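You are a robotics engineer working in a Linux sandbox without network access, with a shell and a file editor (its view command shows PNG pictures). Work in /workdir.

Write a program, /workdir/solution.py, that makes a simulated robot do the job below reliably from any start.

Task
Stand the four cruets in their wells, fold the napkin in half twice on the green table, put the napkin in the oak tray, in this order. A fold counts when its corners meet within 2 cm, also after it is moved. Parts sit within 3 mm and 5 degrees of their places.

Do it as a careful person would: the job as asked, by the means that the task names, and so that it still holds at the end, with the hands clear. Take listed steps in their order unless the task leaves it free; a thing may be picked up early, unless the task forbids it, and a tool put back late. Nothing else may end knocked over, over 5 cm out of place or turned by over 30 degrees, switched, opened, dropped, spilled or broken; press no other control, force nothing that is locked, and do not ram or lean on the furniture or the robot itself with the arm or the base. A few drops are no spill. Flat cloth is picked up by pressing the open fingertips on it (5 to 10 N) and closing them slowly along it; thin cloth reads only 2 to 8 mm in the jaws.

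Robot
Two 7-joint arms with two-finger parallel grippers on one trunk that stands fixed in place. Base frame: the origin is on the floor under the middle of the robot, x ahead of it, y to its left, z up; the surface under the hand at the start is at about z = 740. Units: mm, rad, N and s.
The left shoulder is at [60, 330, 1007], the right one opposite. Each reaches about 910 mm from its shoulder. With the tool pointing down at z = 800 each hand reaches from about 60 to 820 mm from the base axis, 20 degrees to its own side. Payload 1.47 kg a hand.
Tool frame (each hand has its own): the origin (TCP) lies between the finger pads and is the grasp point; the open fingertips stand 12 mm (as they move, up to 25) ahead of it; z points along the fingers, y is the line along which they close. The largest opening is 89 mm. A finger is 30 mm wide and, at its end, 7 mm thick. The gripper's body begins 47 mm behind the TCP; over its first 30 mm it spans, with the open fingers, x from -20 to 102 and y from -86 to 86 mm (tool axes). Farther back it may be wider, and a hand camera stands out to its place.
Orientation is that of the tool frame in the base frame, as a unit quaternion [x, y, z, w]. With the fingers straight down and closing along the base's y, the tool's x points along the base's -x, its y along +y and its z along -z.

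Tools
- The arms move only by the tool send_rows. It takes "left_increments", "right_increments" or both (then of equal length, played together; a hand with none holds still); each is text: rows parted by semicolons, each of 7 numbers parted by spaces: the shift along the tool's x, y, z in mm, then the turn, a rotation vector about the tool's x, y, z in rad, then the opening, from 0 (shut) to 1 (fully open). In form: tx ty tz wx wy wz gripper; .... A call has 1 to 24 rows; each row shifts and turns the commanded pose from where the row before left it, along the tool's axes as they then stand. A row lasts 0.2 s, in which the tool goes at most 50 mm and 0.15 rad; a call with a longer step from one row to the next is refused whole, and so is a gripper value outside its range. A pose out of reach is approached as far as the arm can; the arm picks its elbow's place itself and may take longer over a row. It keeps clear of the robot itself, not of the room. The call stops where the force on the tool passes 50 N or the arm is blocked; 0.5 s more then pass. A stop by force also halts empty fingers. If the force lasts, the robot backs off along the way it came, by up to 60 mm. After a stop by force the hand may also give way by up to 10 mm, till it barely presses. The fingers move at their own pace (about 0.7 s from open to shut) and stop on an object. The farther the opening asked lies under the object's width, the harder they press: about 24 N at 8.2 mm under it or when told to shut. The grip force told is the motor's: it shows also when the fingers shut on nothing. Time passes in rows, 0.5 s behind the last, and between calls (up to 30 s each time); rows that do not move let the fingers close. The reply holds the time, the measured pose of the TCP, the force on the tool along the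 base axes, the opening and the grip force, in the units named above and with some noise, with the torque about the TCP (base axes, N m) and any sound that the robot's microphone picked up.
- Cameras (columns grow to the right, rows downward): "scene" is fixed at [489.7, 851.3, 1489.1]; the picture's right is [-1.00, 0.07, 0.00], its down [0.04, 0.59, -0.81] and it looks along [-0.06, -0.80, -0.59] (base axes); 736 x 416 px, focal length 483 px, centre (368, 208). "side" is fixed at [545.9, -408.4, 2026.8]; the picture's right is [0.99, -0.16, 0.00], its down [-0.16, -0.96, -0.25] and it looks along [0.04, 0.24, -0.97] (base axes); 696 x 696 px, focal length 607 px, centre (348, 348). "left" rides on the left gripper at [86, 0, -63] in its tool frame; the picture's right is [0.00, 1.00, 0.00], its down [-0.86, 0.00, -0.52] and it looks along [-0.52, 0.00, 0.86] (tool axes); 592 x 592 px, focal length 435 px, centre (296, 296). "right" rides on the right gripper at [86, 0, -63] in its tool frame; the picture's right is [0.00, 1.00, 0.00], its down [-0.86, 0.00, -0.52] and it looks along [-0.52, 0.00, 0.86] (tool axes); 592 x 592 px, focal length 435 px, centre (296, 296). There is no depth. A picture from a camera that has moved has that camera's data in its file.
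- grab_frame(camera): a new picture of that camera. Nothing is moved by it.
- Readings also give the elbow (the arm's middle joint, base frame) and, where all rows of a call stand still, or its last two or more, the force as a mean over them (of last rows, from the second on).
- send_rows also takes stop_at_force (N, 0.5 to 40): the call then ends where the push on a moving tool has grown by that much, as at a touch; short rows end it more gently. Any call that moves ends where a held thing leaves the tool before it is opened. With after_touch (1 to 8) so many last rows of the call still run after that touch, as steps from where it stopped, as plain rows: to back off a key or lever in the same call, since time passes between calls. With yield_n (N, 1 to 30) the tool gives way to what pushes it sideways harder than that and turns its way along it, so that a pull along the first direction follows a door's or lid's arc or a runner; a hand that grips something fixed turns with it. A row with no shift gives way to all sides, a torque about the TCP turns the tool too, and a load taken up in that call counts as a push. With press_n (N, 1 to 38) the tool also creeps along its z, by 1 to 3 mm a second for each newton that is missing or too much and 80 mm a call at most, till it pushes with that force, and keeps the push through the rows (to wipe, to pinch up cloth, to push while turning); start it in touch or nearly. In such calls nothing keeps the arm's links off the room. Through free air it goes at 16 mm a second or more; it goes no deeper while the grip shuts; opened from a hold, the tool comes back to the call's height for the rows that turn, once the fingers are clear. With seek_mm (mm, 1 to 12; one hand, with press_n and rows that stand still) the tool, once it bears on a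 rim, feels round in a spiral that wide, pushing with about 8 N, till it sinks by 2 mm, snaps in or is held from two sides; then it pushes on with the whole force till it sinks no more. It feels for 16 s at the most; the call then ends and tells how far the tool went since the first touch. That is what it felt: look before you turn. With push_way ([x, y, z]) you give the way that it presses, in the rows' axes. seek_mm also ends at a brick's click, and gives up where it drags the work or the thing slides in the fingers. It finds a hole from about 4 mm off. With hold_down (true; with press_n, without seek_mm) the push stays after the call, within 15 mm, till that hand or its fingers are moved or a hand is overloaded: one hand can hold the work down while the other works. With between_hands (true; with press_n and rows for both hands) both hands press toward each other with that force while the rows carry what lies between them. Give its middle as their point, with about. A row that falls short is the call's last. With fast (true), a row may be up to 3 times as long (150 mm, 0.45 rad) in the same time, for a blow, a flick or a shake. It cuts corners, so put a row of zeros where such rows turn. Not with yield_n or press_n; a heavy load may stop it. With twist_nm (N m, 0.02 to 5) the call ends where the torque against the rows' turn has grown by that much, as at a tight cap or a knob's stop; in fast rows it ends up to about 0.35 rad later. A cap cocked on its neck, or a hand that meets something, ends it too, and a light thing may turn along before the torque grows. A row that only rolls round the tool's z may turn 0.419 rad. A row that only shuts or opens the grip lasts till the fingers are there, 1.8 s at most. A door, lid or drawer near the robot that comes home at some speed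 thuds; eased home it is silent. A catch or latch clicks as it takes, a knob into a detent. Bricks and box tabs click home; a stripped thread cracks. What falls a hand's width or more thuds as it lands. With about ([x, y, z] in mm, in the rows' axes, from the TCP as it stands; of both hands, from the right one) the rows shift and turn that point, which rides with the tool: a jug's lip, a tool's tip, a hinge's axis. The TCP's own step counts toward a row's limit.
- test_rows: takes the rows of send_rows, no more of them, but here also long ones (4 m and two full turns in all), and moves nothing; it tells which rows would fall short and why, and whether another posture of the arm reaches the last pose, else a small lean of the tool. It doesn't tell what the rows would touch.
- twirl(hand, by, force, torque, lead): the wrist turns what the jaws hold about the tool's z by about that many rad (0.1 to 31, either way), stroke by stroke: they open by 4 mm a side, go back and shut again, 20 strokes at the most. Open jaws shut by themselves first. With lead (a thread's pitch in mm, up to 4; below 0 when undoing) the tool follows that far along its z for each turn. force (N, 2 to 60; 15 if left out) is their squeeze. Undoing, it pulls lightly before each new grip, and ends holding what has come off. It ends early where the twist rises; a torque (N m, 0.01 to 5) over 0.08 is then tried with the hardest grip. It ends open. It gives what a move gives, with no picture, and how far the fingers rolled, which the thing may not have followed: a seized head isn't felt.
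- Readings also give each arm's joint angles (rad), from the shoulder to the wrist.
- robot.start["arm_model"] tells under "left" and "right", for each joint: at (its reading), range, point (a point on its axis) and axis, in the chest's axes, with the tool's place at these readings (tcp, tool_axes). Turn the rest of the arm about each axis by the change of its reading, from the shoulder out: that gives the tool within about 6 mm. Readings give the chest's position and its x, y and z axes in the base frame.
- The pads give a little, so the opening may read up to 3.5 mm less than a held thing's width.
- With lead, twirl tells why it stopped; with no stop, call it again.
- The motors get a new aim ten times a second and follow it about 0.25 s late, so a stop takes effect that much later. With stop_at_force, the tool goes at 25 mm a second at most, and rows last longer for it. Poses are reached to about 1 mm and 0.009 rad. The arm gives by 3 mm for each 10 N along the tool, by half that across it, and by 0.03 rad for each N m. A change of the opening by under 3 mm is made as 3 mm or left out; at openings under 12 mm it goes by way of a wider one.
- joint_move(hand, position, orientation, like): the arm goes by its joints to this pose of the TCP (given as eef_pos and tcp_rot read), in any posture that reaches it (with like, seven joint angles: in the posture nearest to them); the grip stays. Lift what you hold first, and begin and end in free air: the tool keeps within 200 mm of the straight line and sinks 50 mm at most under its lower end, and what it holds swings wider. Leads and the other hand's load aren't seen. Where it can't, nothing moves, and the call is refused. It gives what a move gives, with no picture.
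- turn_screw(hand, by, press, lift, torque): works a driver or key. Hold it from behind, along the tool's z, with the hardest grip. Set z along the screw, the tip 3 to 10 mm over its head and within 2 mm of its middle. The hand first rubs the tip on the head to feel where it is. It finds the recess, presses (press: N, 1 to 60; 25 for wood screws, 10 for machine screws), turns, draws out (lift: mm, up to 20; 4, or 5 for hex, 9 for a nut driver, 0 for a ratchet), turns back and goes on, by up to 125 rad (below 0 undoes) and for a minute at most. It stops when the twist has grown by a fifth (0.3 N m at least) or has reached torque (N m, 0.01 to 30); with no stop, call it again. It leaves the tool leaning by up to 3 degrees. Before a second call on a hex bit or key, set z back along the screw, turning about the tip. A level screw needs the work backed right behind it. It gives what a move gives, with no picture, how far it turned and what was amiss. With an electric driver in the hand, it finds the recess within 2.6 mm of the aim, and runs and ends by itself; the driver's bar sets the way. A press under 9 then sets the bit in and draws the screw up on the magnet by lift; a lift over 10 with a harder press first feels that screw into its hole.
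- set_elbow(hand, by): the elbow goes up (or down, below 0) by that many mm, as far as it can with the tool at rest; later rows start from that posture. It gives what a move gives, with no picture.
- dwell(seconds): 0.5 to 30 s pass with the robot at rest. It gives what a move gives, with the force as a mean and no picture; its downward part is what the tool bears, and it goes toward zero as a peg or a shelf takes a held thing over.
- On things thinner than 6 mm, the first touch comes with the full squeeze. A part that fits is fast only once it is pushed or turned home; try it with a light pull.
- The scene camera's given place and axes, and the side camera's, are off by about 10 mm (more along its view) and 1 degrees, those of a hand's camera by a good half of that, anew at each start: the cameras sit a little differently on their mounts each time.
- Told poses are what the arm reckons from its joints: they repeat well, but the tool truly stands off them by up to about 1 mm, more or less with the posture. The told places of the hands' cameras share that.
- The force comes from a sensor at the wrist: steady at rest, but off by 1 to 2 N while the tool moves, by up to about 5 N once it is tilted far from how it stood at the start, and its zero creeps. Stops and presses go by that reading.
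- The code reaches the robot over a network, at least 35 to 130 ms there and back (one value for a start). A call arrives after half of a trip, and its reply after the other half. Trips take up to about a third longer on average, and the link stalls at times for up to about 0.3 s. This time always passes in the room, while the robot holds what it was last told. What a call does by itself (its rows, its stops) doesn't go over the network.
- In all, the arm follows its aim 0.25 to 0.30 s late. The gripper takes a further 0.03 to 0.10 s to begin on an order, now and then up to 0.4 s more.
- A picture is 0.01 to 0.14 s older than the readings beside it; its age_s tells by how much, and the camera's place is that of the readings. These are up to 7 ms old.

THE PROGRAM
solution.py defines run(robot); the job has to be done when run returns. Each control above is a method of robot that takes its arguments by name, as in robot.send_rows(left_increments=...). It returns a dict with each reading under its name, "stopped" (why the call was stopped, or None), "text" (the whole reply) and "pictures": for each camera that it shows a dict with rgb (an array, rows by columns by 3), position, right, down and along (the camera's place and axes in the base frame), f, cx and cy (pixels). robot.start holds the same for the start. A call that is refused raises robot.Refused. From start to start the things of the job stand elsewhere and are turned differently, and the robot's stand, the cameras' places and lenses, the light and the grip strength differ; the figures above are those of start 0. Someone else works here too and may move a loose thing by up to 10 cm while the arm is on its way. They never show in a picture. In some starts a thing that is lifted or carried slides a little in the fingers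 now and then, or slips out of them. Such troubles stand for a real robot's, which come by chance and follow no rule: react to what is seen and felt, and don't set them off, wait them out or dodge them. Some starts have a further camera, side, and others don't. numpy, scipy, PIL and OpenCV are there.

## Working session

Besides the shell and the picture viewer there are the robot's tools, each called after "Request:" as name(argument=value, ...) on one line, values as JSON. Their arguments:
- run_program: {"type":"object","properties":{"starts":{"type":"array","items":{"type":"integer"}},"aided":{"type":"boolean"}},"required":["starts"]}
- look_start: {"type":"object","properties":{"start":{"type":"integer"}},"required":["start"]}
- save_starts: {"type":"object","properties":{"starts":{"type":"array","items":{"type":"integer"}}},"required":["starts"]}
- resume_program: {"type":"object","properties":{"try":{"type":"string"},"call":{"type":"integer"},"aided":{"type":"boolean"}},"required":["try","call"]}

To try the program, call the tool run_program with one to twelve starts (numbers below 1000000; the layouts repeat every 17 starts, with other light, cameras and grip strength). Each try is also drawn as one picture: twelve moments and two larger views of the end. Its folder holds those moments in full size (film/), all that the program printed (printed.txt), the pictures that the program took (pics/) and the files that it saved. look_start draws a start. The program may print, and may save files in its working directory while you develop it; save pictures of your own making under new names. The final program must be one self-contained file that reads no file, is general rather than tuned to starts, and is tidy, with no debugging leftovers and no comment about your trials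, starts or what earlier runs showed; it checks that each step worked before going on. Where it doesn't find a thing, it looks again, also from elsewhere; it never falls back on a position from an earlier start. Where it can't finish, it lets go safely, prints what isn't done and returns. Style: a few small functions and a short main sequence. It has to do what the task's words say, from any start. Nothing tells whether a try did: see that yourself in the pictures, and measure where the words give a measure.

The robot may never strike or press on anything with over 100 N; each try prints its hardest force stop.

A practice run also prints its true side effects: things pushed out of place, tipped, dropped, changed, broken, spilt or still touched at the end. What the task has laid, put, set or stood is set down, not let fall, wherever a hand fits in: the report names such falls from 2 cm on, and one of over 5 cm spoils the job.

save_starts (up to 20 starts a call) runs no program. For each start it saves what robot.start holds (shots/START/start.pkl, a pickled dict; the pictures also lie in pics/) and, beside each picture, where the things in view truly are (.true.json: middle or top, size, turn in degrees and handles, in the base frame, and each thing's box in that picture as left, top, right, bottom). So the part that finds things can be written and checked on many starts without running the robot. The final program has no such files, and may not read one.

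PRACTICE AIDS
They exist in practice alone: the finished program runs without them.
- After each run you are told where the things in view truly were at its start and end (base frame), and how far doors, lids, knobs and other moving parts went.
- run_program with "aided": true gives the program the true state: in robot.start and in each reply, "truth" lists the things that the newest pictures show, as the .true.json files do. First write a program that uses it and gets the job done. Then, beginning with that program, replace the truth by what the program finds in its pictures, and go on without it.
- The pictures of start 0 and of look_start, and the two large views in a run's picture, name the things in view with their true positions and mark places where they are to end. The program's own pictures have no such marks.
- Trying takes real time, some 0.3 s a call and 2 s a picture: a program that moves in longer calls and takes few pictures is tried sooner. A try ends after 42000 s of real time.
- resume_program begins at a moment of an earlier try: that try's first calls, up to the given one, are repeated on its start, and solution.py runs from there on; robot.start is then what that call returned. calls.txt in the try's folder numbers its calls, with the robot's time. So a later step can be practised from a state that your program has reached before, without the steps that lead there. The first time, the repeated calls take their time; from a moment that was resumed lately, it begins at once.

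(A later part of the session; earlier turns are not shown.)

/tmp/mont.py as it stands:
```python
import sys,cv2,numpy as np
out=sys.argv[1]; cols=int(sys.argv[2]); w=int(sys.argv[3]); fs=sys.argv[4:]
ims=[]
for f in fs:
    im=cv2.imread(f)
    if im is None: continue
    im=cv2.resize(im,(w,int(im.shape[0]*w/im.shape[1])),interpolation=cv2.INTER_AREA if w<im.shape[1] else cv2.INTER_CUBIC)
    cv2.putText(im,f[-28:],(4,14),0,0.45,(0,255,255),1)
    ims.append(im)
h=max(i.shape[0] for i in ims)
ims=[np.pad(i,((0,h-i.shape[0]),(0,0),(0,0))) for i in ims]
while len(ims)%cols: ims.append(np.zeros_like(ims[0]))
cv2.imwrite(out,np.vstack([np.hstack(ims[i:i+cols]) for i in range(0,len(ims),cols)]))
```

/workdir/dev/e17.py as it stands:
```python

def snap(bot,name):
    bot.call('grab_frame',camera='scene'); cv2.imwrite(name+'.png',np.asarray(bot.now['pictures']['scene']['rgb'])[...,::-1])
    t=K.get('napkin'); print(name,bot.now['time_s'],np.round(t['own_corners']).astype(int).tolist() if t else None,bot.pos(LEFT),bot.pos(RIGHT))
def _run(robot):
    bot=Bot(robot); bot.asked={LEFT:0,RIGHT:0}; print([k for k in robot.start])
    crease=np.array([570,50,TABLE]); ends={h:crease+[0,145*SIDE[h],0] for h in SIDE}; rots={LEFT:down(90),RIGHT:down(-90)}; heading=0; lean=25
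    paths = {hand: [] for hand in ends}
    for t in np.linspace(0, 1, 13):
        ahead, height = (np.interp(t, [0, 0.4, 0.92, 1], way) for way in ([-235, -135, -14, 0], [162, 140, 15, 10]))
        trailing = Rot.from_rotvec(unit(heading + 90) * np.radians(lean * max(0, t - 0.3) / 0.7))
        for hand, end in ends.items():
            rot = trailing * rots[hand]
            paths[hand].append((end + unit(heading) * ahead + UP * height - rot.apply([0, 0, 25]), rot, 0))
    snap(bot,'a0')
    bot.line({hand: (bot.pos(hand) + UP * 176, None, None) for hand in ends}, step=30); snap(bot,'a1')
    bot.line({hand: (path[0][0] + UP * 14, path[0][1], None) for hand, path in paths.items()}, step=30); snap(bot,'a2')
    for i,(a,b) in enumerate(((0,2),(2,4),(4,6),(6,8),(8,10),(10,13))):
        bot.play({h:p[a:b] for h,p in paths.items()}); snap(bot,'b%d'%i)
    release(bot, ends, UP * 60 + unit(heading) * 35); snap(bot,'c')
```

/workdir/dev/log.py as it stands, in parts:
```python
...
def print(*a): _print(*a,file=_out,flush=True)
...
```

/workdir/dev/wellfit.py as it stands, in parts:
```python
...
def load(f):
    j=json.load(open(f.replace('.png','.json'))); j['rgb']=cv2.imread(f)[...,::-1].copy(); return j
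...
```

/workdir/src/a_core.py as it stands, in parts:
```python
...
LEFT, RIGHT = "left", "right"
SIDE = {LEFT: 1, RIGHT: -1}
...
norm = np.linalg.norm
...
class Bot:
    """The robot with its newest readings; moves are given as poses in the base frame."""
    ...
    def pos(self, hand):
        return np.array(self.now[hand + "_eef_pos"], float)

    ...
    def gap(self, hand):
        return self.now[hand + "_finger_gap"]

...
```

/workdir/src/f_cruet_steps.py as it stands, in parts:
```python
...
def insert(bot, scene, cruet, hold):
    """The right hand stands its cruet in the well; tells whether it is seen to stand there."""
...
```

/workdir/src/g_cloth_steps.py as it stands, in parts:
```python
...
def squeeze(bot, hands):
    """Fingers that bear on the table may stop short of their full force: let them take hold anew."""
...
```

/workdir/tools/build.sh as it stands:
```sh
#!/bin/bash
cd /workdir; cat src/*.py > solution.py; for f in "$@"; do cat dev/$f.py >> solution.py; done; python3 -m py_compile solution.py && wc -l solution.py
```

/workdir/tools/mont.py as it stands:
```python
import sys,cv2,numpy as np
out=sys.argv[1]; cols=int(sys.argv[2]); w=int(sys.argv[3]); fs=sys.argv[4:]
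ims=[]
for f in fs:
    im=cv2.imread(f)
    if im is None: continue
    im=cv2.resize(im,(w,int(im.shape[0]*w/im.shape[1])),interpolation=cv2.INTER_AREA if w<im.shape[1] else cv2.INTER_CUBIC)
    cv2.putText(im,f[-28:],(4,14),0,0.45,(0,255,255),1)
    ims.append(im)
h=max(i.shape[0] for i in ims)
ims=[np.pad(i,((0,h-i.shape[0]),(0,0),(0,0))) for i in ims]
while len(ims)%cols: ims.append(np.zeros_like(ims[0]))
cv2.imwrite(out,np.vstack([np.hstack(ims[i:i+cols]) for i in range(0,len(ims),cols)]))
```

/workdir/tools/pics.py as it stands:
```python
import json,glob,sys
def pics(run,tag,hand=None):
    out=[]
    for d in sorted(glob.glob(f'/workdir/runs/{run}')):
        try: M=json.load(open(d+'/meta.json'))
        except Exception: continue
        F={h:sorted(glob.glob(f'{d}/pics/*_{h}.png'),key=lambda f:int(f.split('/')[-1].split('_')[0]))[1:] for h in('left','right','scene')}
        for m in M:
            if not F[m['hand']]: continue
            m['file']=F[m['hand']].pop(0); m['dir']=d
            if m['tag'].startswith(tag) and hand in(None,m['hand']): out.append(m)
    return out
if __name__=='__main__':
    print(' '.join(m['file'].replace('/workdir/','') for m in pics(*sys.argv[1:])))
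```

Request:
resume_program(try="runs/025_start3300", call=231, aided=true)

```text
start 3300: the program ran to its end; ended at 323 s after 1 calls; force stops 0; side effects: tt napkin is still touched; picture: runs/026_start3300/film.png
truly, at the start (base frame, mm): salt shaker middle [296.0, 328.0, 771.0], turned -48.0 degrees; pepper shaker middle [296.0, 390.0, 773.0], turned -177.0 degrees; vinegar cruet middle [480.0, 376.0, 785.0], turned 64.0 degrees; oil cruet middle [706.0, 302.0, 785.0], turned 84.0 degrees; napkin middle [445.0, 82.0, 741.0], its own corners [[636.0, -60.0, 741.0], [586.0, 273.0, 741.0], [254.0, 222.0, 741.0], [300.0, -105.0, 741.0]], 100% lying open; green table top [595.0, 17.0, 740.0], turned 90.0 degrees; oak tray top [374.0, -280.0, 748.0], turned 90.0 degrees; oak tray middle [410.0, -280.0, 752.0], turned -90.0 degrees; tray leaflet middle [816.0, -183.0, 873.0], turned -99.0 degrees
truly, at the end (base frame, mm): salt shaker middle [530.0, -183.0, 779.0], turned -83.0 degrees; pepper shaker middle [531.0, -238.0, 781.0], turned 160.0 degrees; vinegar cruet middle [531.0, -298.0, 793.0], turned 35.0 degrees; oil cruet middle [531.0, -366.0, 793.0], turned 58.0 degrees; napkin middle [441.0, 84.0, 743.0], its own corners [[617.0, -56.0, 741.0], [539.0, 274.0, 741.0], [272.0, 228.0, 741.0], [323.0, -107.0, 741.0]], 86% lying open; green table top [595.0, 17.0, 740.0], turned 90.0 degrees; oak tray top [374.0, -280.0, 748.0], turned 90.0 degrees; oak tray middle [410.0, -280.0, 752.0], turned -90.0 degrees; tray leaflet middle [816.0, -183.0, 873.0], turned -99.0 degrees
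```

```bash
cd /workdir; cut -c1-600 runs/026_start3300/log.txt
```

```text
['stopped', 'text', 'time_s', 'left_eef_pos', 'left_tcp_rot', 'left_force', 'left_mean force', 'left_torque', 'left_finger_gap', 'left_grasp_force', 'left_joint angles', 'left_elbow', 'right_eef_pos', 'right_tcp_rot', 'right_force', 'right_mean force', 'right_torque', 'right_finger_gap', 'right_grasp_force', 'right_joint angles', 'right_elbow', "left joints allow a turn about the tool's z of", 'chest position', 'chest axes', 'truth', 'pictures', 'arm_model']
Traceback (most recent call last):
  File "solution.py", line 1206, in run
    try: _run(robot)
         ~~~~^^^^^^^
  File "solution.py", line 1224, in _run
    snap(bot,'a0')
    ~~~~^^^^^^^^^^
  File "solution.py", line 1212, in snap
    bot.call('grab_frame',camera='scene'); cv2.imwrite(name+'.png',np.asarray(bot.now['pictures']['scene']['rgb'])[...,::-1])
    ~~~~~~~~^^^^^^^^^^^^^^^^^^^^^^^^^^^^^
  File "solution.py", line 1162, in _logged
    META.append(dict(call=_calls[0],hand=h,tag='/'.join(_stack),pos=r[h+'_eef_pos'],rot=r[h+'_tcp_rot'],gap=self.gap(h),truth=_truth[0],mount=self.mount[h].tolist())); json.dump(META,open('meta.json','w'))
                                                                    ~^^^^^^^^^^^^^^
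KeyError: 'scene_eef_pos'

END real 1331 t 323.0 TRUE pairs 298 271 all 447 top 768 [[617, -56], [539, 274], [272, 228], [323, -107]]
```

```bash
cd /workdir; python3 - <<'E'
p='dev/e17.py'; s=open(p).read()
a=s.index("def snap"); b=s.index("def _run")
s=s[:a]+'''def snap(bot,name,cams=('scene','left')):
    t=None
    for cam in cams:
        r=bot.robot.grab_frame(camera=cam); cv2.imwrite(name+'_'+cam+'.png',np.asarray(r['pictures'][cam]['rgb'])[...,::-1])
        t=([x for x in r['truth'] if x['name']=='napkin']+[t])[0]
    print(name,r['time_s'],np.round(t['own_corners']).astype(int).tolist() if t else None,bot.pos(LEFT),bot.pos(RIGHT))
'''+s[b:]
open(p,'w').write(s)
E
tools/build.sh log e17
```

```text
1232 solution.py
```

Request:
resume_program(try="runs/025_start3300", call=231, aided=true)

```text
start 3300: the program crashed; ended at 323 s after 2 calls; force stops 0; side effects: tt napkin is still touched; picture: runs/027_start3300/film.png
truly, at the start (base frame, mm): salt shaker middle [296.0, 328.0, 771.0], turned -48.0 degrees; pepper shaker middle [296.0, 390.0, 773.0], turned -177.0 degrees; vinegar cruet middle [480.0, 376.0, 785.0], turned 64.0 degrees; oil cruet middle [706.0, 302.0, 785.0], turned 84.0 degrees; napkin middle [445.0, 82.0, 741.0], its own corners [[636.0, -60.0, 741.0], [586.0, 273.0, 741.0], [254.0, 222.0, 741.0], [300.0, -105.0, 741.0]], 100% lying open; green table top [595.0, 17.0, 740.0], turned 90.0 degrees; oak tray top [374.0, -280.0, 748.0], turned 90.0 degrees; oak tray middle [410.0, -280.0, 752.0], turned -90.0 degrees; tray leaflet middle [816.0, -183.0, 873.0], turned -99.0 degrees
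truly, at the end (base frame, mm): salt shaker middle [530.0, -183.0, 779.0], turned -83.0 degrees; pepper shaker middle [531.0, -238.0, 781.0], turned 160.0 degrees; vinegar cruet middle [531.0, -298.0, 793.0], turned 35.0 degrees; oil cruet middle [531.0, -366.0, 793.0], turned 58.0 degrees; napkin middle [441.0, 84.0, 743.0], its own corners [[617.0, -56.0, 741.0], [539.0, 274.0, 741.0], [272.0, 228.0, 741.0], [323.0, -107.0, 741.0]], 86% lying open; green table top [595.0, 17.0, 740.0], turned 90.0 degrees; oak tray top [374.0, -280.0, 748.0], turned 90.0 degrees; oak tray middle [410.0, -280.0, 752.0], turned -90.0 degrees; tray leaflet middle [816.0, -183.0, 873.0], turned -99.0 degrees
Traceback (most recent call last):
  File "solution.py", line 1208, in run
    print('END real %.0f'%(time.time()-_T0),'t',_B[0].now['time_s'],_nap())
                                                ^^^^^^^^^
AttributeError: 'NoneType' object has no attribute 'now'
```

```bash
cd /workdir; cut -c1-300 runs/027_start3300/log.txt | tail -8; ls runs/027_start3300; python3 tools/mont.py /tmp/m.png 2 736 runs/027_start3300/a0_scene.png runs/027_start3300/a0_left.png
```

```text
  File "solution.py", line 1227, in _run
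    snap(bot,'a0')
    ~~~~^^^^^^^^^^
  File "solution.py", line 1216, in snap
    print(name,r['time_s'],np.round(t['own_corners']).astype(int).tolist() if t else None,bot.pos(LEFT),bot.pos(RIGHT))
               ~^^^^^^^^^^
KeyError: 'time_s'

a0_left.png
a0_scene.png
all.txt
calls.txt
film
film.png
log.txt
pics
printed.txt
solution.py
```

View /tmp/m.png

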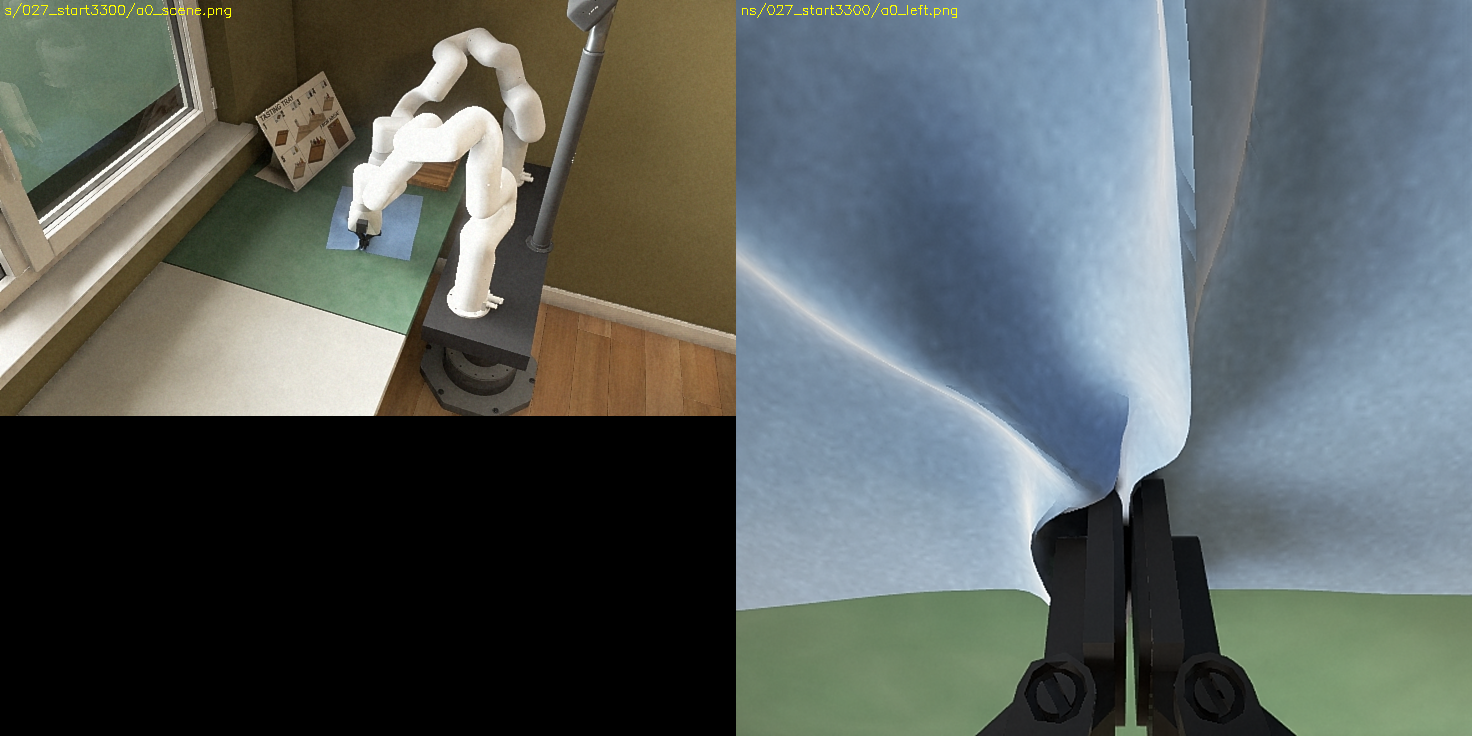

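```bash
cd /workdir; sed -i "s/print(name,r\['time_s'\],/print(name,/" dev/e17.py; tools/build.sh log e17
```

```text
1232 solution.py
```

Request:
resume_program(try="runs/025_start3300", call=231, aided=true)

```text
start 3300: the program ran to its end; ended at 343 s after 31 calls; force stops 0; side effects: none; picture: runs/028_start3300/film.png
truly, at the start (base frame, mm): salt shaker middle [296.0, 328.0, 771.0], turned -48.0 degrees; pepper shaker middle [296.0, 390.0, 773.0], turned -177.0 degrees; vinegar cruet middle [480.0, 376.0, 785.0], turned 64.0 degrees; oil cruet middle [706.0, 302.0, 785.0], turned 84.0 degrees; napkin middle [445.0, 82.0, 741.0], its own corners [[636.0, -60.0, 741.0], [586.0, 273.0, 741.0], [254.0, 222.0, 741.0], [300.0, -105.0, 741.0]], 100% lying open; green table top [595.0, 17.0, 740.0], turned 90.0 degrees; oak tray top [374.0, -280.0, 748.0], turned 90.0 degrees; oak tray middle [410.0, -280.0, 752.0], turned -90.0 degrees; tray leaflet middle [816.0, -183.0, 873.0], turned -99.0 degrees
truly, at the end (base frame, mm): salt shaker middle [530.0, -183.0, 779.0], turned -83.0 degrees; pepper shaker middle [531.0, -238.0, 781.0], turned 160.0 degrees; vinegar cruet middle [531.0, -298.0, 793.0], turned 35.0 degrees; oil cruet middle [531.0, -366.0, 793.0], turned 58.0 degrees; napkin middle [513.0, 54.0, 743.0], its own corners [[423.0, -97.0, 741.0], [490.0, 235.0, 741.0], [419.0, 220.0, 741.0], [418.0, -118.0, 741.0]], 53% lying open; green table top [595.0, 17.0, 740.0], turned 90.0 degrees; oak tray top [374.0, -280.0, 748.0], turned 90.0 degrees; tray leaflet middle [816.0, -183.0, 873.0], turned -99.0 degrees; oak tray middle [410.0, -280.0, 752.0], turned -90.0 degrees
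```

```bash
cd /workdir; d=runs/028_start3300; cut -c1-200 $d/log.txt; python3 - <<'E'
import cv2,numpy as np
d='/workdir/runs/028_start3300/'
ims=[]
for n in ['a0','a1','a2','b0','b1','b2','b3','b4','b5','c']:
    im=cv2.imread(d+n+'_scene.png')[150:290,290:470]; im=cv2.resize(im,None,fx=1.8,fy=1.8,interpolation=cv2.INTER_CUBIC); cv2.putText(im,n,(4,16),0,.6,(0,255,255),2); ims.append(im)
cv2.imwrite('/tmp/m.png',np.vstack([np.hstack(ims[:5]),np.hstack(ims[5:])]))
E
```

```text
['stopped', 'text', 'time_s', 'left_eef_pos', 'left_tcp_rot', 'left_force', 'left_mean force', 'left_torque', 'left_finger_gap', 'left_grasp_force', 'left_joint angles', 'left_elbow', 'right_eef_pos',
a0 [[617, -56, 741], [539, 274, 741], [272, 228, 741], [323, -107, 741]] [426.6 220.4 766.9] [466.5 -58.7 765.9]
a1 [[477, -68, 761], [480, 251, 809], [421, 247, 760], [468, -84, 761]] [427.1 220.5 938.1] [465.  -59.4 938.1]
a2 [[349, -103, 765], [371, 222, 812], [338, 219, 764], [345, -117, 763]] [334.3 194.2 942.4] [335.5 -94.9 940.4]
b0 [[366, -104, 746], [387, 223, 791], [364, 218, 743], [365, -118, 744]] [357.2 194.6 922.6] [355.6 -95.  921.8]
b1 [[396, -102, 741], [424, 225, 783], [372, 218, 741], [374, -118, 741]] [397.  195.4 913. ] [397.6 -95.  913.9]
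b2 [[407, -99, 741], [486, 214, 769], [397, 218, 741], [398, -118, 741]] [440.5 195.  900.9] [440.2 -95.4 900.9]
b3 [[410, -98, 741], [498, 224, 741], [398, 217, 741], [400, -118, 741]] [481.7 194.6 859.7] [481.9 -94.4 861.9]
b4 [[412, -98, 741], [489, 230, 741], [398, 217, 741], [402, -118, 741]] [523.2 195.5 819.9] [524.2 -95.  819.6]
b5 [[423, -97, 741], [490, 235, 741], [419, 220, 741], [418, -118, 741]] [580.9 194.4 772.8] [580.3 -94.7 771.9]
c [[423, -97, 741], [490, 235, 741], [419, 220, 741], [418, -118, 741]] [616.3 195.5 913.6] [615.8 -95.3 915. ]
END real 316 t 342.8 
```

View /tmp/m.png

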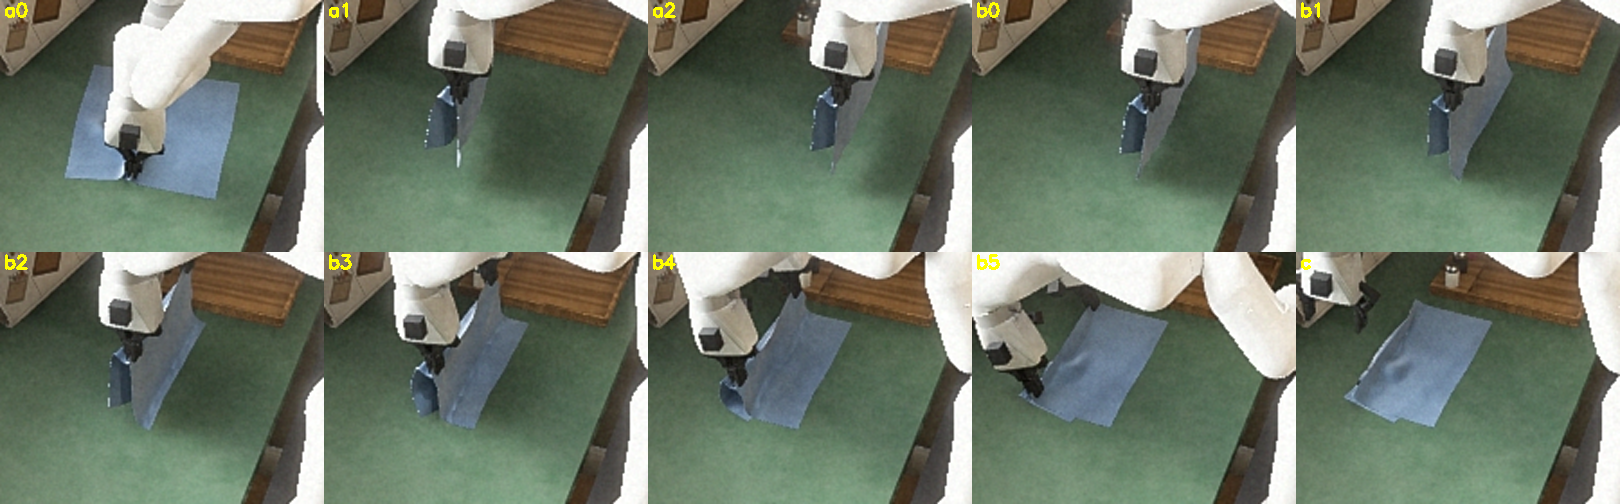

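```bash
cd /workdir; python3 - <<'E'
import glob,re
rows=[]
for d in sorted(glob.glob('runs/01[6-9]_*')+glob.glob('runs/02[0-5]_*')):
    try: L=open(d+'/all.txt').read().split('\n')
    except Exception: continue
    i=[k for k,l in enumerate(L) if "'pinch'" in l]
    if len(i)<4: continue
    k=i[3]
    g=re.findall(r'gap ([\d.]+) ([\d.]+)',L[k]); f=re.findall(r'F \[[^,]*, [^,]*, ([-\d.]+)\]',L[i[2]])
    t=float(L[k].split()[1])-float(L[i[2]].split()[1])
    m=[l for l in open(d+'/log.txt') if 'spot_cloth' in l]
    tp=re.search(r'TRUE pairs (\d+) (\d+)',m[1]).groups() if len(m)>1 and 'TRUE' in m[1] else None
    print(d[5:],f,g,'%.0fs'%t,'sq' if 'squeeze' in L[k+1] else '',tp)
E
cat > dev/e18.py <<'E'


def snap(bot,name,cams=('left',)):
    t=None
    for cam in cams:
        r=bot.robot.grab_frame(camera=cam); cv2.imwrite(name+'_'+cam+'.png',np.asarray(r['pictures'][cam]['rgb'])[...,::-1])
        t=([x for x in r['truth'] if x['name']=='napkin']+[t])[0]
    print(name,np.round(t['own_corners']).astype(int).tolist() if t else None,bot.pos(LEFT),bot.gap(LEFT),bot.now['left_grasp_force'],bot.now['left_force'])
def _run(robot):
    bot=Bot(robot); _B[0]=bot; snap(bot,'a0',('left','right'))
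    squeeze(bot,SIDE); snap(bot,'a1')
E
tools/build.sh log e18
```

```text
017_start2723 ['8.0', '7.0'] [('2.8', '2.5'), ('2.4', '3.3')] 8s sq ('2', '2')
017_start2745 ['7.4', '7.2'] [('2.1', '28.3'), ('2.1', '27.9')] 19s  ('4', '1')
017_start2768 ['7.0', '6.3'] [('2.0', '27.9'), ('2.0', '27.5')] 10s  ('3', '1')
017_start2775 ['6.4', '7.2'] [('1.9', '28.3'), ('1.9', '27.4')] 10s  ('3', '2')
017_start2796 ['8.7', '8.1'] [('2.0', '27.8'), ('2.0', '28.2')] 10s  ('3', '1')
017_start2819 ['7.2', '7.0'] [('2.0', '25.7'), ('2.0', '26.0')] 15s  ('2', '2')
017_start2826 ['6.5', '7.3'] [('2.3', '7.9'), ('2.3', '4.8')] 8s sq ('2', '4')
017_start2842 ['8.1', '6.8'] [('2.0', '28.2'), ('4.0', '3.5')] 19s sq ('1', '3')
017_start2870 ['7.3', '6.0'] [('2.0', '27.8'), ('2.0', '28.2')] 5s  ('3', '1')
017_start2877 ['6.7', '6.8'] [('2.0', '27.3'), ('2.0', '28.0')] 3s  ('3', '4')
017_start2893 ['7.6', '9.0'] [('2.0', '27.6'), ('2.0', '27.7')] 9s  ('3', '1')
017_start2915 ['8.8', '5.6'] [('2.0', '28.1'), ('2.0', '27.7')] 14s  ('3', '2')
018_start2978 ['6.9', '7.4'] [('2.0', '27.6'), ('2.0', '27.6')] 14s  ('2', '2')
018_start3000 ['8.7', '6.4'] [('2.0', '27.4'), ('2.0', '28.0')] 15s  ('4', '2')
018_start3023 ['6.7', '6.5'] [('2.0', '27.4'), ('2.0', '28.1')] 9s  ('3', '2')
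018_start3030 ['6.8', '5.7'] [('2.2', '28.0'), ('2.2', '28.4')] 10s  ('3', '4')
018_start3051 ['5.8', '8.5'] [('2.0', '27.9'), ('2.0', '27.8')] 9s  ('3', '1')
018_start3074 ['7.1', '6.7'] [('1.9', '21.6'), ('1.9', '22.2')] 9s  ('3', '2')
018_start3081 ['6.3', '7.3'] [('1.9', '27.6'), ('1.9', '28.0')] 5s  ('3', '3')
018_start3097 ['7.5', '7.0'] [('2.0', '27.8'), ('2.0', '27.7')] 9s  ('2', '2')
018_start3125 ['7.0', '6.8'] [('2.3', '6.8'), ('2.0', '24.8')] 8s sq ('3', '3')
018_start3132 ['6.8', '6.0'] [('1.9', '28.0'), ('1.9', '28.0')] 8s  ('3', '3')
018_start3148 ['7.7', '6.9'] [('2.0', '28.0'), ('2.0', '28.0')] 8s  ('2', '2')
018_start3170 ['8.4', '8.3'] [('2.1', '27.9'), ('2.1', '28.4')] 10s  ('1', '2')
019_start3179 ['7.0', '6.9'] [('2.0', '28.0'), ('3.2', '3.0')] 18s sq ('3', '2')
019_start3180 ['7.0', '8.5'] [('2.0', '22.5'), ('2.0', '21.9')] 10s  ('2', '2')
019_start3181 ['7.5', '6.9'] [('1.9', '28.1'), ('1.9', '27.8')] 17s  ('2', '2')
019_start3183 ['6.7', '5.9'] [('2.3', '3.6'), ('2.0', '27.2')] 8s sq ('1', '3')
019_start3188 ['8.2', '7.0'] [('2.0', '28.1'), ('2.0', '27.9')] 10s  ('3', '1')
019_start3190 ['7.7', '7.2'] [('2.3', '3.6'), ('2.3', '3.4')] 8s sq ('1', '2')
019_start3191 ['5.7', '5.8'] [('1.9', '28.0'), ('1.9', '28.3')] 15s  ('2', '2')
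019_start3192 ['6.6', '6.4'] [('2.0', '28.6'), ('2.0', '27.7')] 10s  ('1', '3')
019_start3193 ['6.7', '6.6'] [('2.4', '3.8'), ('2.0', '27.6')] 8s sq ('3', '2')
019_start3195 ['7.1', '6.2'] [('2.0', '23.1'), ('2.0', '22.6')] 4s  ('2', '1')
025_start3298 ['6.6', '5.9'] [('2.2', '6.4'), ('2.2', '4.8')] 8s sq ('1', '3')
025_start3299 ['6.7', '7.5'] [('2.0', '28.0'), ('2.0', '27.6')] 8s  ('2', '3')
025_start3300 ['9.2', '7.5'] [('5.4', '4.2'), ('2.0', '27.6')] 19s sq ('23', '72')
025_start3301 ['5.8', '6.9'] [('2.1', '28.6'), ('2.1', '28.2')] 9s  ('2', '3')
025_start3303 ['6.0', '6.3'] [('2.0', '28.0'), ('2.0', '28.0')] 9s  ('2', '2')
025_start3304 ['7.0', '7.3'] [('2.0', '27.9'), ('2.0', '27.5')] 13s  ('1', '2')
025_start3305 ['6.2', '6.4'] [('2.0', '27.4'), ('2.0', '28.0')] 16s  ('1', '1')
025_start3306 ['6.6', '7.7'] [('2.0', '26.9'), ('2.0', '27.1')] 14s  ('1', '2')
025_start3308 ['7.6', '8.3'] [('2.0', '27.6'), ('2.0', '27.8')] 14s  ('3', '4')
025_start3310 ['6.3', '5.8'] [('1.9', '28.3'), ('1.9', '28.1')] 18s  ('1', '3')
025_start3312 ['7.4', '6.9'] [('1.9', '27.6'), ('1.9', '27.6')] 10s  ('2', '2')
025_start3313 ['6.4', '7.8'] [('2.1', '27.5'), ('2.1', '28.2')] 14s  ('2', '2')
1219 solution.py
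```

Request:
resume_program(try="runs/025_start3300", call=230, aided=true)

```text
start 3300: the program ran to its end; ended at 329 s after 5 calls; force stops 0; side effects: tt napkin is still touched; picture: runs/029_start3300/film.png
truly, at the start (base frame, mm): salt shaker middle [296.0, 328.0, 771.0], turned -48.0 degrees; pepper shaker middle [296.0, 390.0, 773.0], turned -177.0 degrees; vinegar cruet middle [480.0, 376.0, 785.0], turned 64.0 degrees; oil cruet middle [706.0, 302.0, 785.0], turned 84.0 degrees; napkin middle [445.0, 82.0, 741.0], its own corners [[636.0, -60.0, 741.0], [586.0, 273.0, 741.0], [254.0, 222.0, 741.0], [300.0, -105.0, 741.0]], 100% lying open; green table top [595.0, 17.0, 740.0], turned 90.0 degrees; oak tray top [374.0, -280.0, 748.0], turned 90.0 degrees; oak tray middle [410.0, -280.0, 752.0], turned -90.0 degrees; tray leaflet middle [816.0, -183.0, 873.0], turned -99.0 degrees
truly, at the end (base frame, mm): salt shaker middle [530.0, -183.0, 779.0], turned -83.0 degrees; pepper shaker middle [531.0, -238.0, 781.0], turned 160.0 degrees; vinegar cruet middle [531.0, -298.0, 793.0], turned 35.0 degrees; oil cruet middle [531.0, -366.0, 793.0], turned 58.0 degrees; napkin middle [441.0, 83.0, 742.0], its own corners [[617.0, -57.0, 741.0], [544.0, 273.0, 741.0], [272.0, 228.0, 741.0], [323.0, -107.0, 741.0]], 87% lying open; green table top [595.0, 17.0, 740.0], turned 90.0 degrees; oak tray top [374.0, -280.0, 748.0], turned 90.0 degrees; oak tray middle [410.0, -280.0, 752.0], turned -90.0 degrees; tray leaflet middle [816.0, -183.0, 873.0], turned -99.0 degrees
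```

```bash
cd /workdir; d=runs/029_start3300; cut -c1-200 $d/log.txt; python3 tools/mont.py /tmp/m.png 3 520 $d/a0_left.png $d/a0_right.png $d/a1_left.png
```

```text
a0 [[618, -64, 741], [561, 270, 741], [274, 229, 741], [323, -107, 741]] [426.8 220.4 766.3] 5.4 4.6 [0.1, -0.9, 6.1]
2 t329 squeeze ('l', 2.0, 27.3) ('r', 2.0, 28.1)
a1 [[617, -57, 741], [544, 273, 741], [272, 228, 741], [323, -107, 741]] [426.3 220.5 766.5] 2.0 27.3 [0.0, -0.3, 1.2]
END real 1697 t 329.2 
```

View /tmp/m.png

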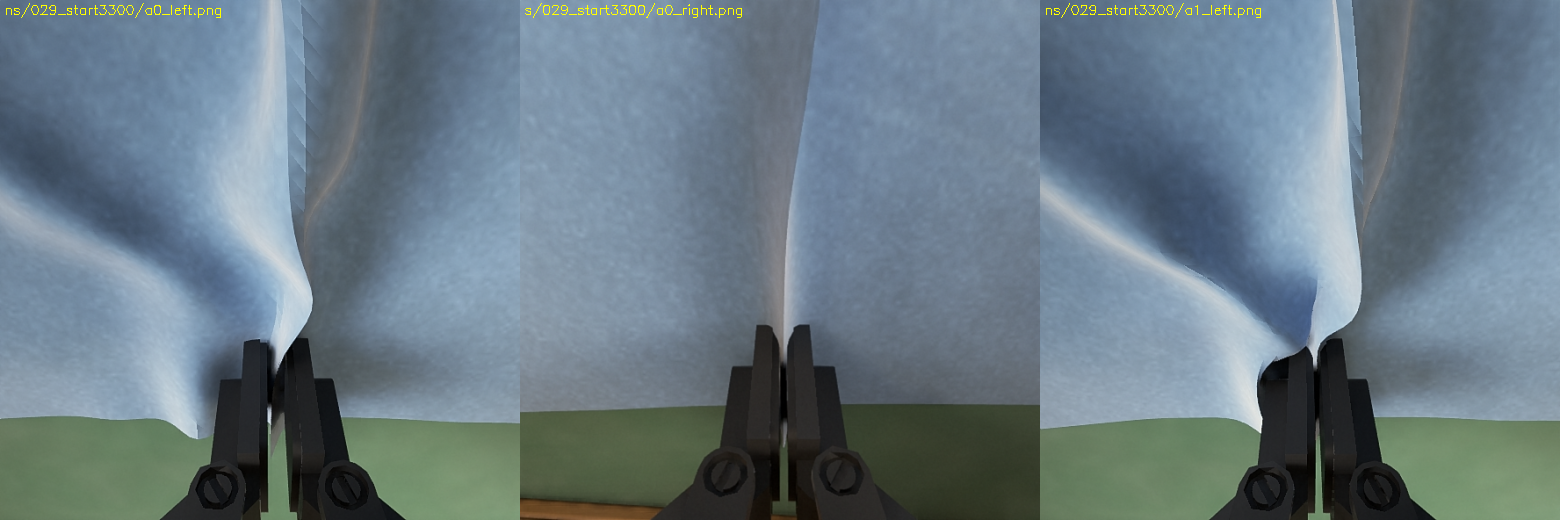

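```bash
cd /workdir; d=runs/028_start3300; python3 tools/mont.py /tmp/m.png 3 450 $d/a1_left.png $d/b2_left.png $d/c_left.png; grep -E "set_down" runs/025_start3300/log.txt | cut -c1-100; grep -E "^(226|227|228|229|230) " runs/025_start3300/all.txt | cut -c1-60
```

```text
50 t78 set_down [309.9 179.2 740. ]
138 t185 set_down [459.7 199.8 740. ]
185 t245 set_down [529.5 130.4 740. ]
226 297.6 ['lay_strip'] joint_move l [425.2, 222.2, 915.4] F
227 300.0 ['pinch'] send_rows l [425.3, 220.5, 803.8] F [-0.
228 301.0 ['pinch'] send_rows l [426.5, 220.7, 767.4] F [0.2
229 302.2 ['pinch'] send_rows l [427.2, 220.3, 764.6] F [-1.
230 321.2 ['pinch'] send_rows l [426.8, 220.5, 766.3] F [0.1
```

View /tmp/m.png

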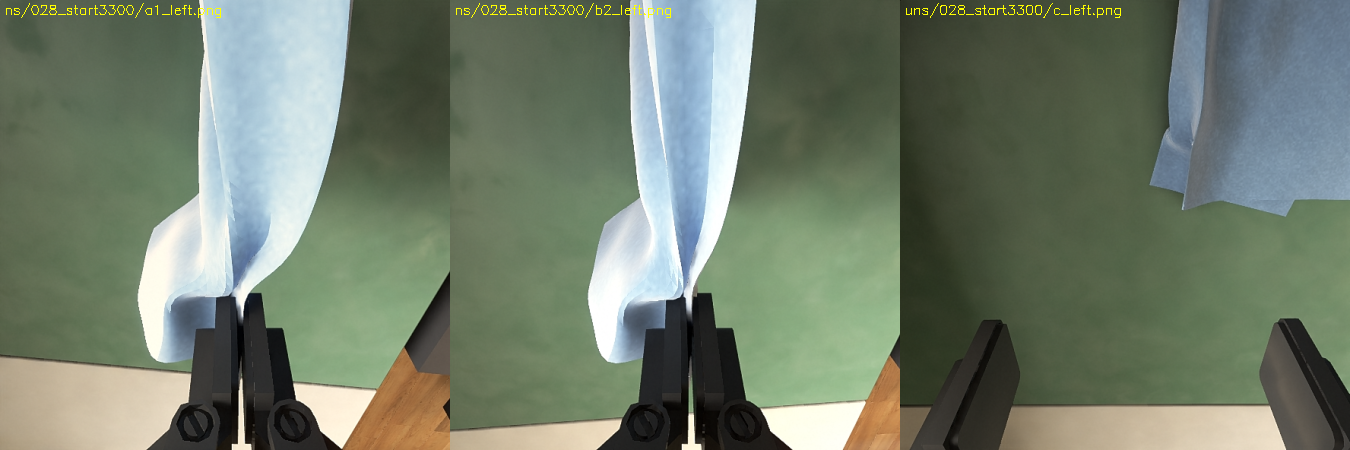

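```bash
cd /workdir; python3 - <<'E'
import json,glob,numpy as np,re
for d in sorted(glob.glob('runs/025_*'))+sorted(glob.glob('runs/019_*')):
    M=json.load(open(d+'/meta.json')); out=[]; last=None
    for m in M:
        t=[t for t in m['truth'] or [] if t['name']=='napkin']
        if 'is_neat' in m['tag']: break
        if t and t[0]['top_z']!=last: last=t[0]['top_z']; out.append('%d:%s=%d'%(m['call'],m['tag'].split('/')[-1][:9],last))
    sd=[re.search(r'\[(.*)\]',l).group(1).split()[:2] for l in open(d+'/log.txt') if re.match(r'\d+ t\d+ set_down \[',l)]
    print(d[5:],' '.join(out)[:230],[(int(float(a)),int(float(b))) for a,b in sd][:5])
E
```

```text
025_start3298 10:find_tray=752 [(491, 139), (632, -170), (470, 130), (490, 140)]
025_start3299 8:find_tray=752 [(560, 109), (549, 120)]
025_start3300 8:find_tray=752 145:approach:=747 153:secure:vi=748 [(309, 179), (459, 199), (529, 130)]
025_start3301 4:find_tray=752 84:approach:=750 130:approach:=749 [(571, 100), (570, 99), (470, 178)]
025_start3303 9:find_tray=752 111:secure:pe=751 [(549, 110), (469, 99)]
025_start3304 9:find_tray=752 [(511, 100), (512, 99), (529, -69), (530, -69), (479, 99)]
025_start3305 7:find_tray=752 [(400, 220), (400, 219)]
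025_start3306 10:find_tray=752 [(330, 240), (360, 210), (359, 210), (359, 208)]
025_start3308 7:find_tray=757 72:secure:pe=751 75:secure:pe=750 [(339, 260)]
025_start3310 7:find_tray=752 [(470, 180), (469, 179), (470, 179)]
025_start3312 8:find_tray=752 [(449, 209), (449, 210), (370, 238), (449, 211)]
025_start3313 12:find_tray=752 61:approach:=750 [(520, 110), (309, 169)]
019_start3179 7:find_tray=752 [(509, 120), (440, 119), (509, 119)]
019_start3180 4:find_tray=752 [(551, 119), (549, 121)]
019_start3181 10:find_tray=752 121:approach:=751 165:approach:=752 173:secure:vi=751 212:approach:=750 [(319, 179), (318, 179), (318, 178), (379, 190), (530, 130)]
019_start3183 10:find_tray=752 106:approach:=750 178:approach:=749 [(450, 99), (450, 99), (450, 99)]
019_start3188 9:find_tray=750 [(559, 109), (360, 258), (429, 180), (560, 110)]
019_start3189 7:find_tray=757 71:secure:pe=751 79:approach:=774 108:approach:=772 120:approach:=759 144:approach:=757 156:approach:=755 180:approach:=752 [(444, -57)]
019_start3190 8:find_tray=752 133:approach:=750 179:approach:=748 187:secure:oi=749 [(540, 129), (540, 130), (540, 129)]
019_start3191 7:find_tray=752 [(490, 178), (470, 178), (488, 180)]
019_start3192 9:find_tray=752 [(440, 220), (450, 209)]
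019_start3193 11:find_tray=752 202:approach:=748 [(398, 239), (401, 239), (370, 240), (549, 119)]
019_start3194 9:find_tray=752 58:approach:=751 66:secure:sa=750 [(520, 100), (493, 254)]
019_start3195 4:find_tray=758 162:secure:oi=752 174:approach:=749 [(449, 159), (480, 170), (490, 170)]
```

```bash
cd /workdir; python3 - <<'E'
import json,glob,numpy as np,re
for d in sorted(glob.glob('runs/025_*'))+sorted(glob.glob('runs/019_*')):
    M=json.load(open(d+'/meta.json'))
    ms=[m for m in M if m['tag'].startswith('fold_again/is_neat')]
    if not ms: continue
    t=[t for t in ms[-1]['truth'] if t['name']=='napkin'][0]; c=np.array(t['own_corners'])
    sq=[l.split('squeeze')[1].strip() for l in open(d+'/log.txt') if 'squeeze (' in l]
    print(d[5:],(c-c[1]).astype(int).tolist(),t['top_z'],re.findall(r", ([\d.]+), ",sq[1]), int(max(np.linalg.norm(a-b) for a in c for b in c)))
E
python3 - <<'E'
import sys,subprocess; sys.path.insert(0,'/workdir/tools')
from pics import pics
f=[m['file'] for s in ('3305','3306','3312','3301') for m in pics('025_start'+s,'fold_again/is_neat')]
import cv2,numpy as np
cv2.imwrite('/tmp/m.png',np.hstack([cv2.resize(cv2.imread(x)[130:400,160:430],None,fx=1.5,fy=1.5,interpolation=cv2.INTER_CUBIC) for x in f]))
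E
```

```text
025_start3298 [[2, -1, -1], [0, 0, 0], [-1, 0, 1], [-3, -12, -1]] 756.0 ['3.3', '4.4'] 12
025_start3299 [[2, -2, -1], [0, 0, 0], [-2, -1, 1], [-3, -13, -1]] 756.0 ['3.2', '3.6'] 13
025_start3300 [[-58, 1, -7], [0, 0, 0], [-189, -94, -7], [-161, -59, -7]] 782.0 ['2.0', '3.7'] 211
025_start3301 [[1, -3, -1], [0, 0, 0], [-2, 0, 1], [-3, -9, -1]] 755.0 ['2.7', '5.1'] 9
025_start3303 [[2, -2, -1], [0, 0, 0], [-2, -1, 1], [-2, -10, -1]] 755.0 ['3.1', '3.9'] 10
025_start3304 [[2, -1, -1], [0, 0, 0], [-2, 0, 1], [-3, -11, -1]] 756.0 ['3.2', '3.6'] 11
025_start3305 [[3, -1, 0], [0, 0, 0], [-3, -3, 1], [-5, -17, 0]] 757.0 ['3.6', '3.6'] 17
025_start3306 [[1, -3, -1], [0, 0, 0], [-3, -2, 1], [-5, -15, -1]] 756.0 ['2.8', '5.2'] 15
025_start3308 [[3, -2, -1], [0, 0, 0], [-2, -1, 0], [-2, -14, -1]] 756.0 ['2.6', '4.0'] 14
025_start3310 [[3, -2, -1], [0, 0, 0], [-1, -1, 1], [-1, -11, -1]] 756.0 ['3.3', '3.3'] 11
025_start3312 [[1, -2, -1], [0, 0, 0], [-2, -2, 1], [-4, -14, -1]] 756.0 ['2.8', '4.0'] 14
025_start3313 [[2, -1, -1], [0, 0, 0], [-6, -5, 0], [-3, -14, -1]] 755.0 ['3.6', '3.6'] 14
019_start3179 [[1, -3, -1], [0, 0, 0], [-4, -3, 0], [-6, -16, -1]] 757.0 ['2.8', '3.6'] 17
019_start3180 [[2, -1, -1], [0, 0, 0], [-2, -1, 1], [-3, -11, -1]] 755.0 ['3.2', '4.1'] 11
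019_start3181 [[2, -1, -1], [0, 0, 0], [-3, -1, 0], [1, -9, -1]] 756.0 ['3.1', '3.6'] 9
019_start3183 [[0, -1, -1], [0, 0, 0], [-2, 2, 1], [-3, -11, -1]] 756.0 ['2.9', '3.6'] 13
019_start3188 [[2, -1, -1], [0, 0, 0], [-3, -1, 0], [-2, -13, -1]] 756.0 ['3.7', '3.7'] 13
019_start3190 [[1, -1, -1], [0, 0, 0], [-3, -1, 1], [-3, -11, -1]] 755.0 ['3.6', '4.0'] 11
019_start3191 [[2, -1, -1], [0, 0, 0], [-2, -2, 1], [-2, -11, -1]] 756.0 ['2.9', '5.1'] 11
019_start3192 [[2, -2, -1], [0, 0, 0], [-1, -2, 1], [-2, -11, -1]] 755.0 ['3.2', '3.5'] 11
019_start3193 [[1, -2, -1], [0, 0, 0], [-1, -1, 1], [-2, -9, -1]] 755.0 ['2.8', '3.6'] 9
019_start3195 [[2, -3, -1], [0, 0, 0], [-3, -2, 1], [-2, -11, -1]] 755.0 ['3.2', '3.6'] 11
```

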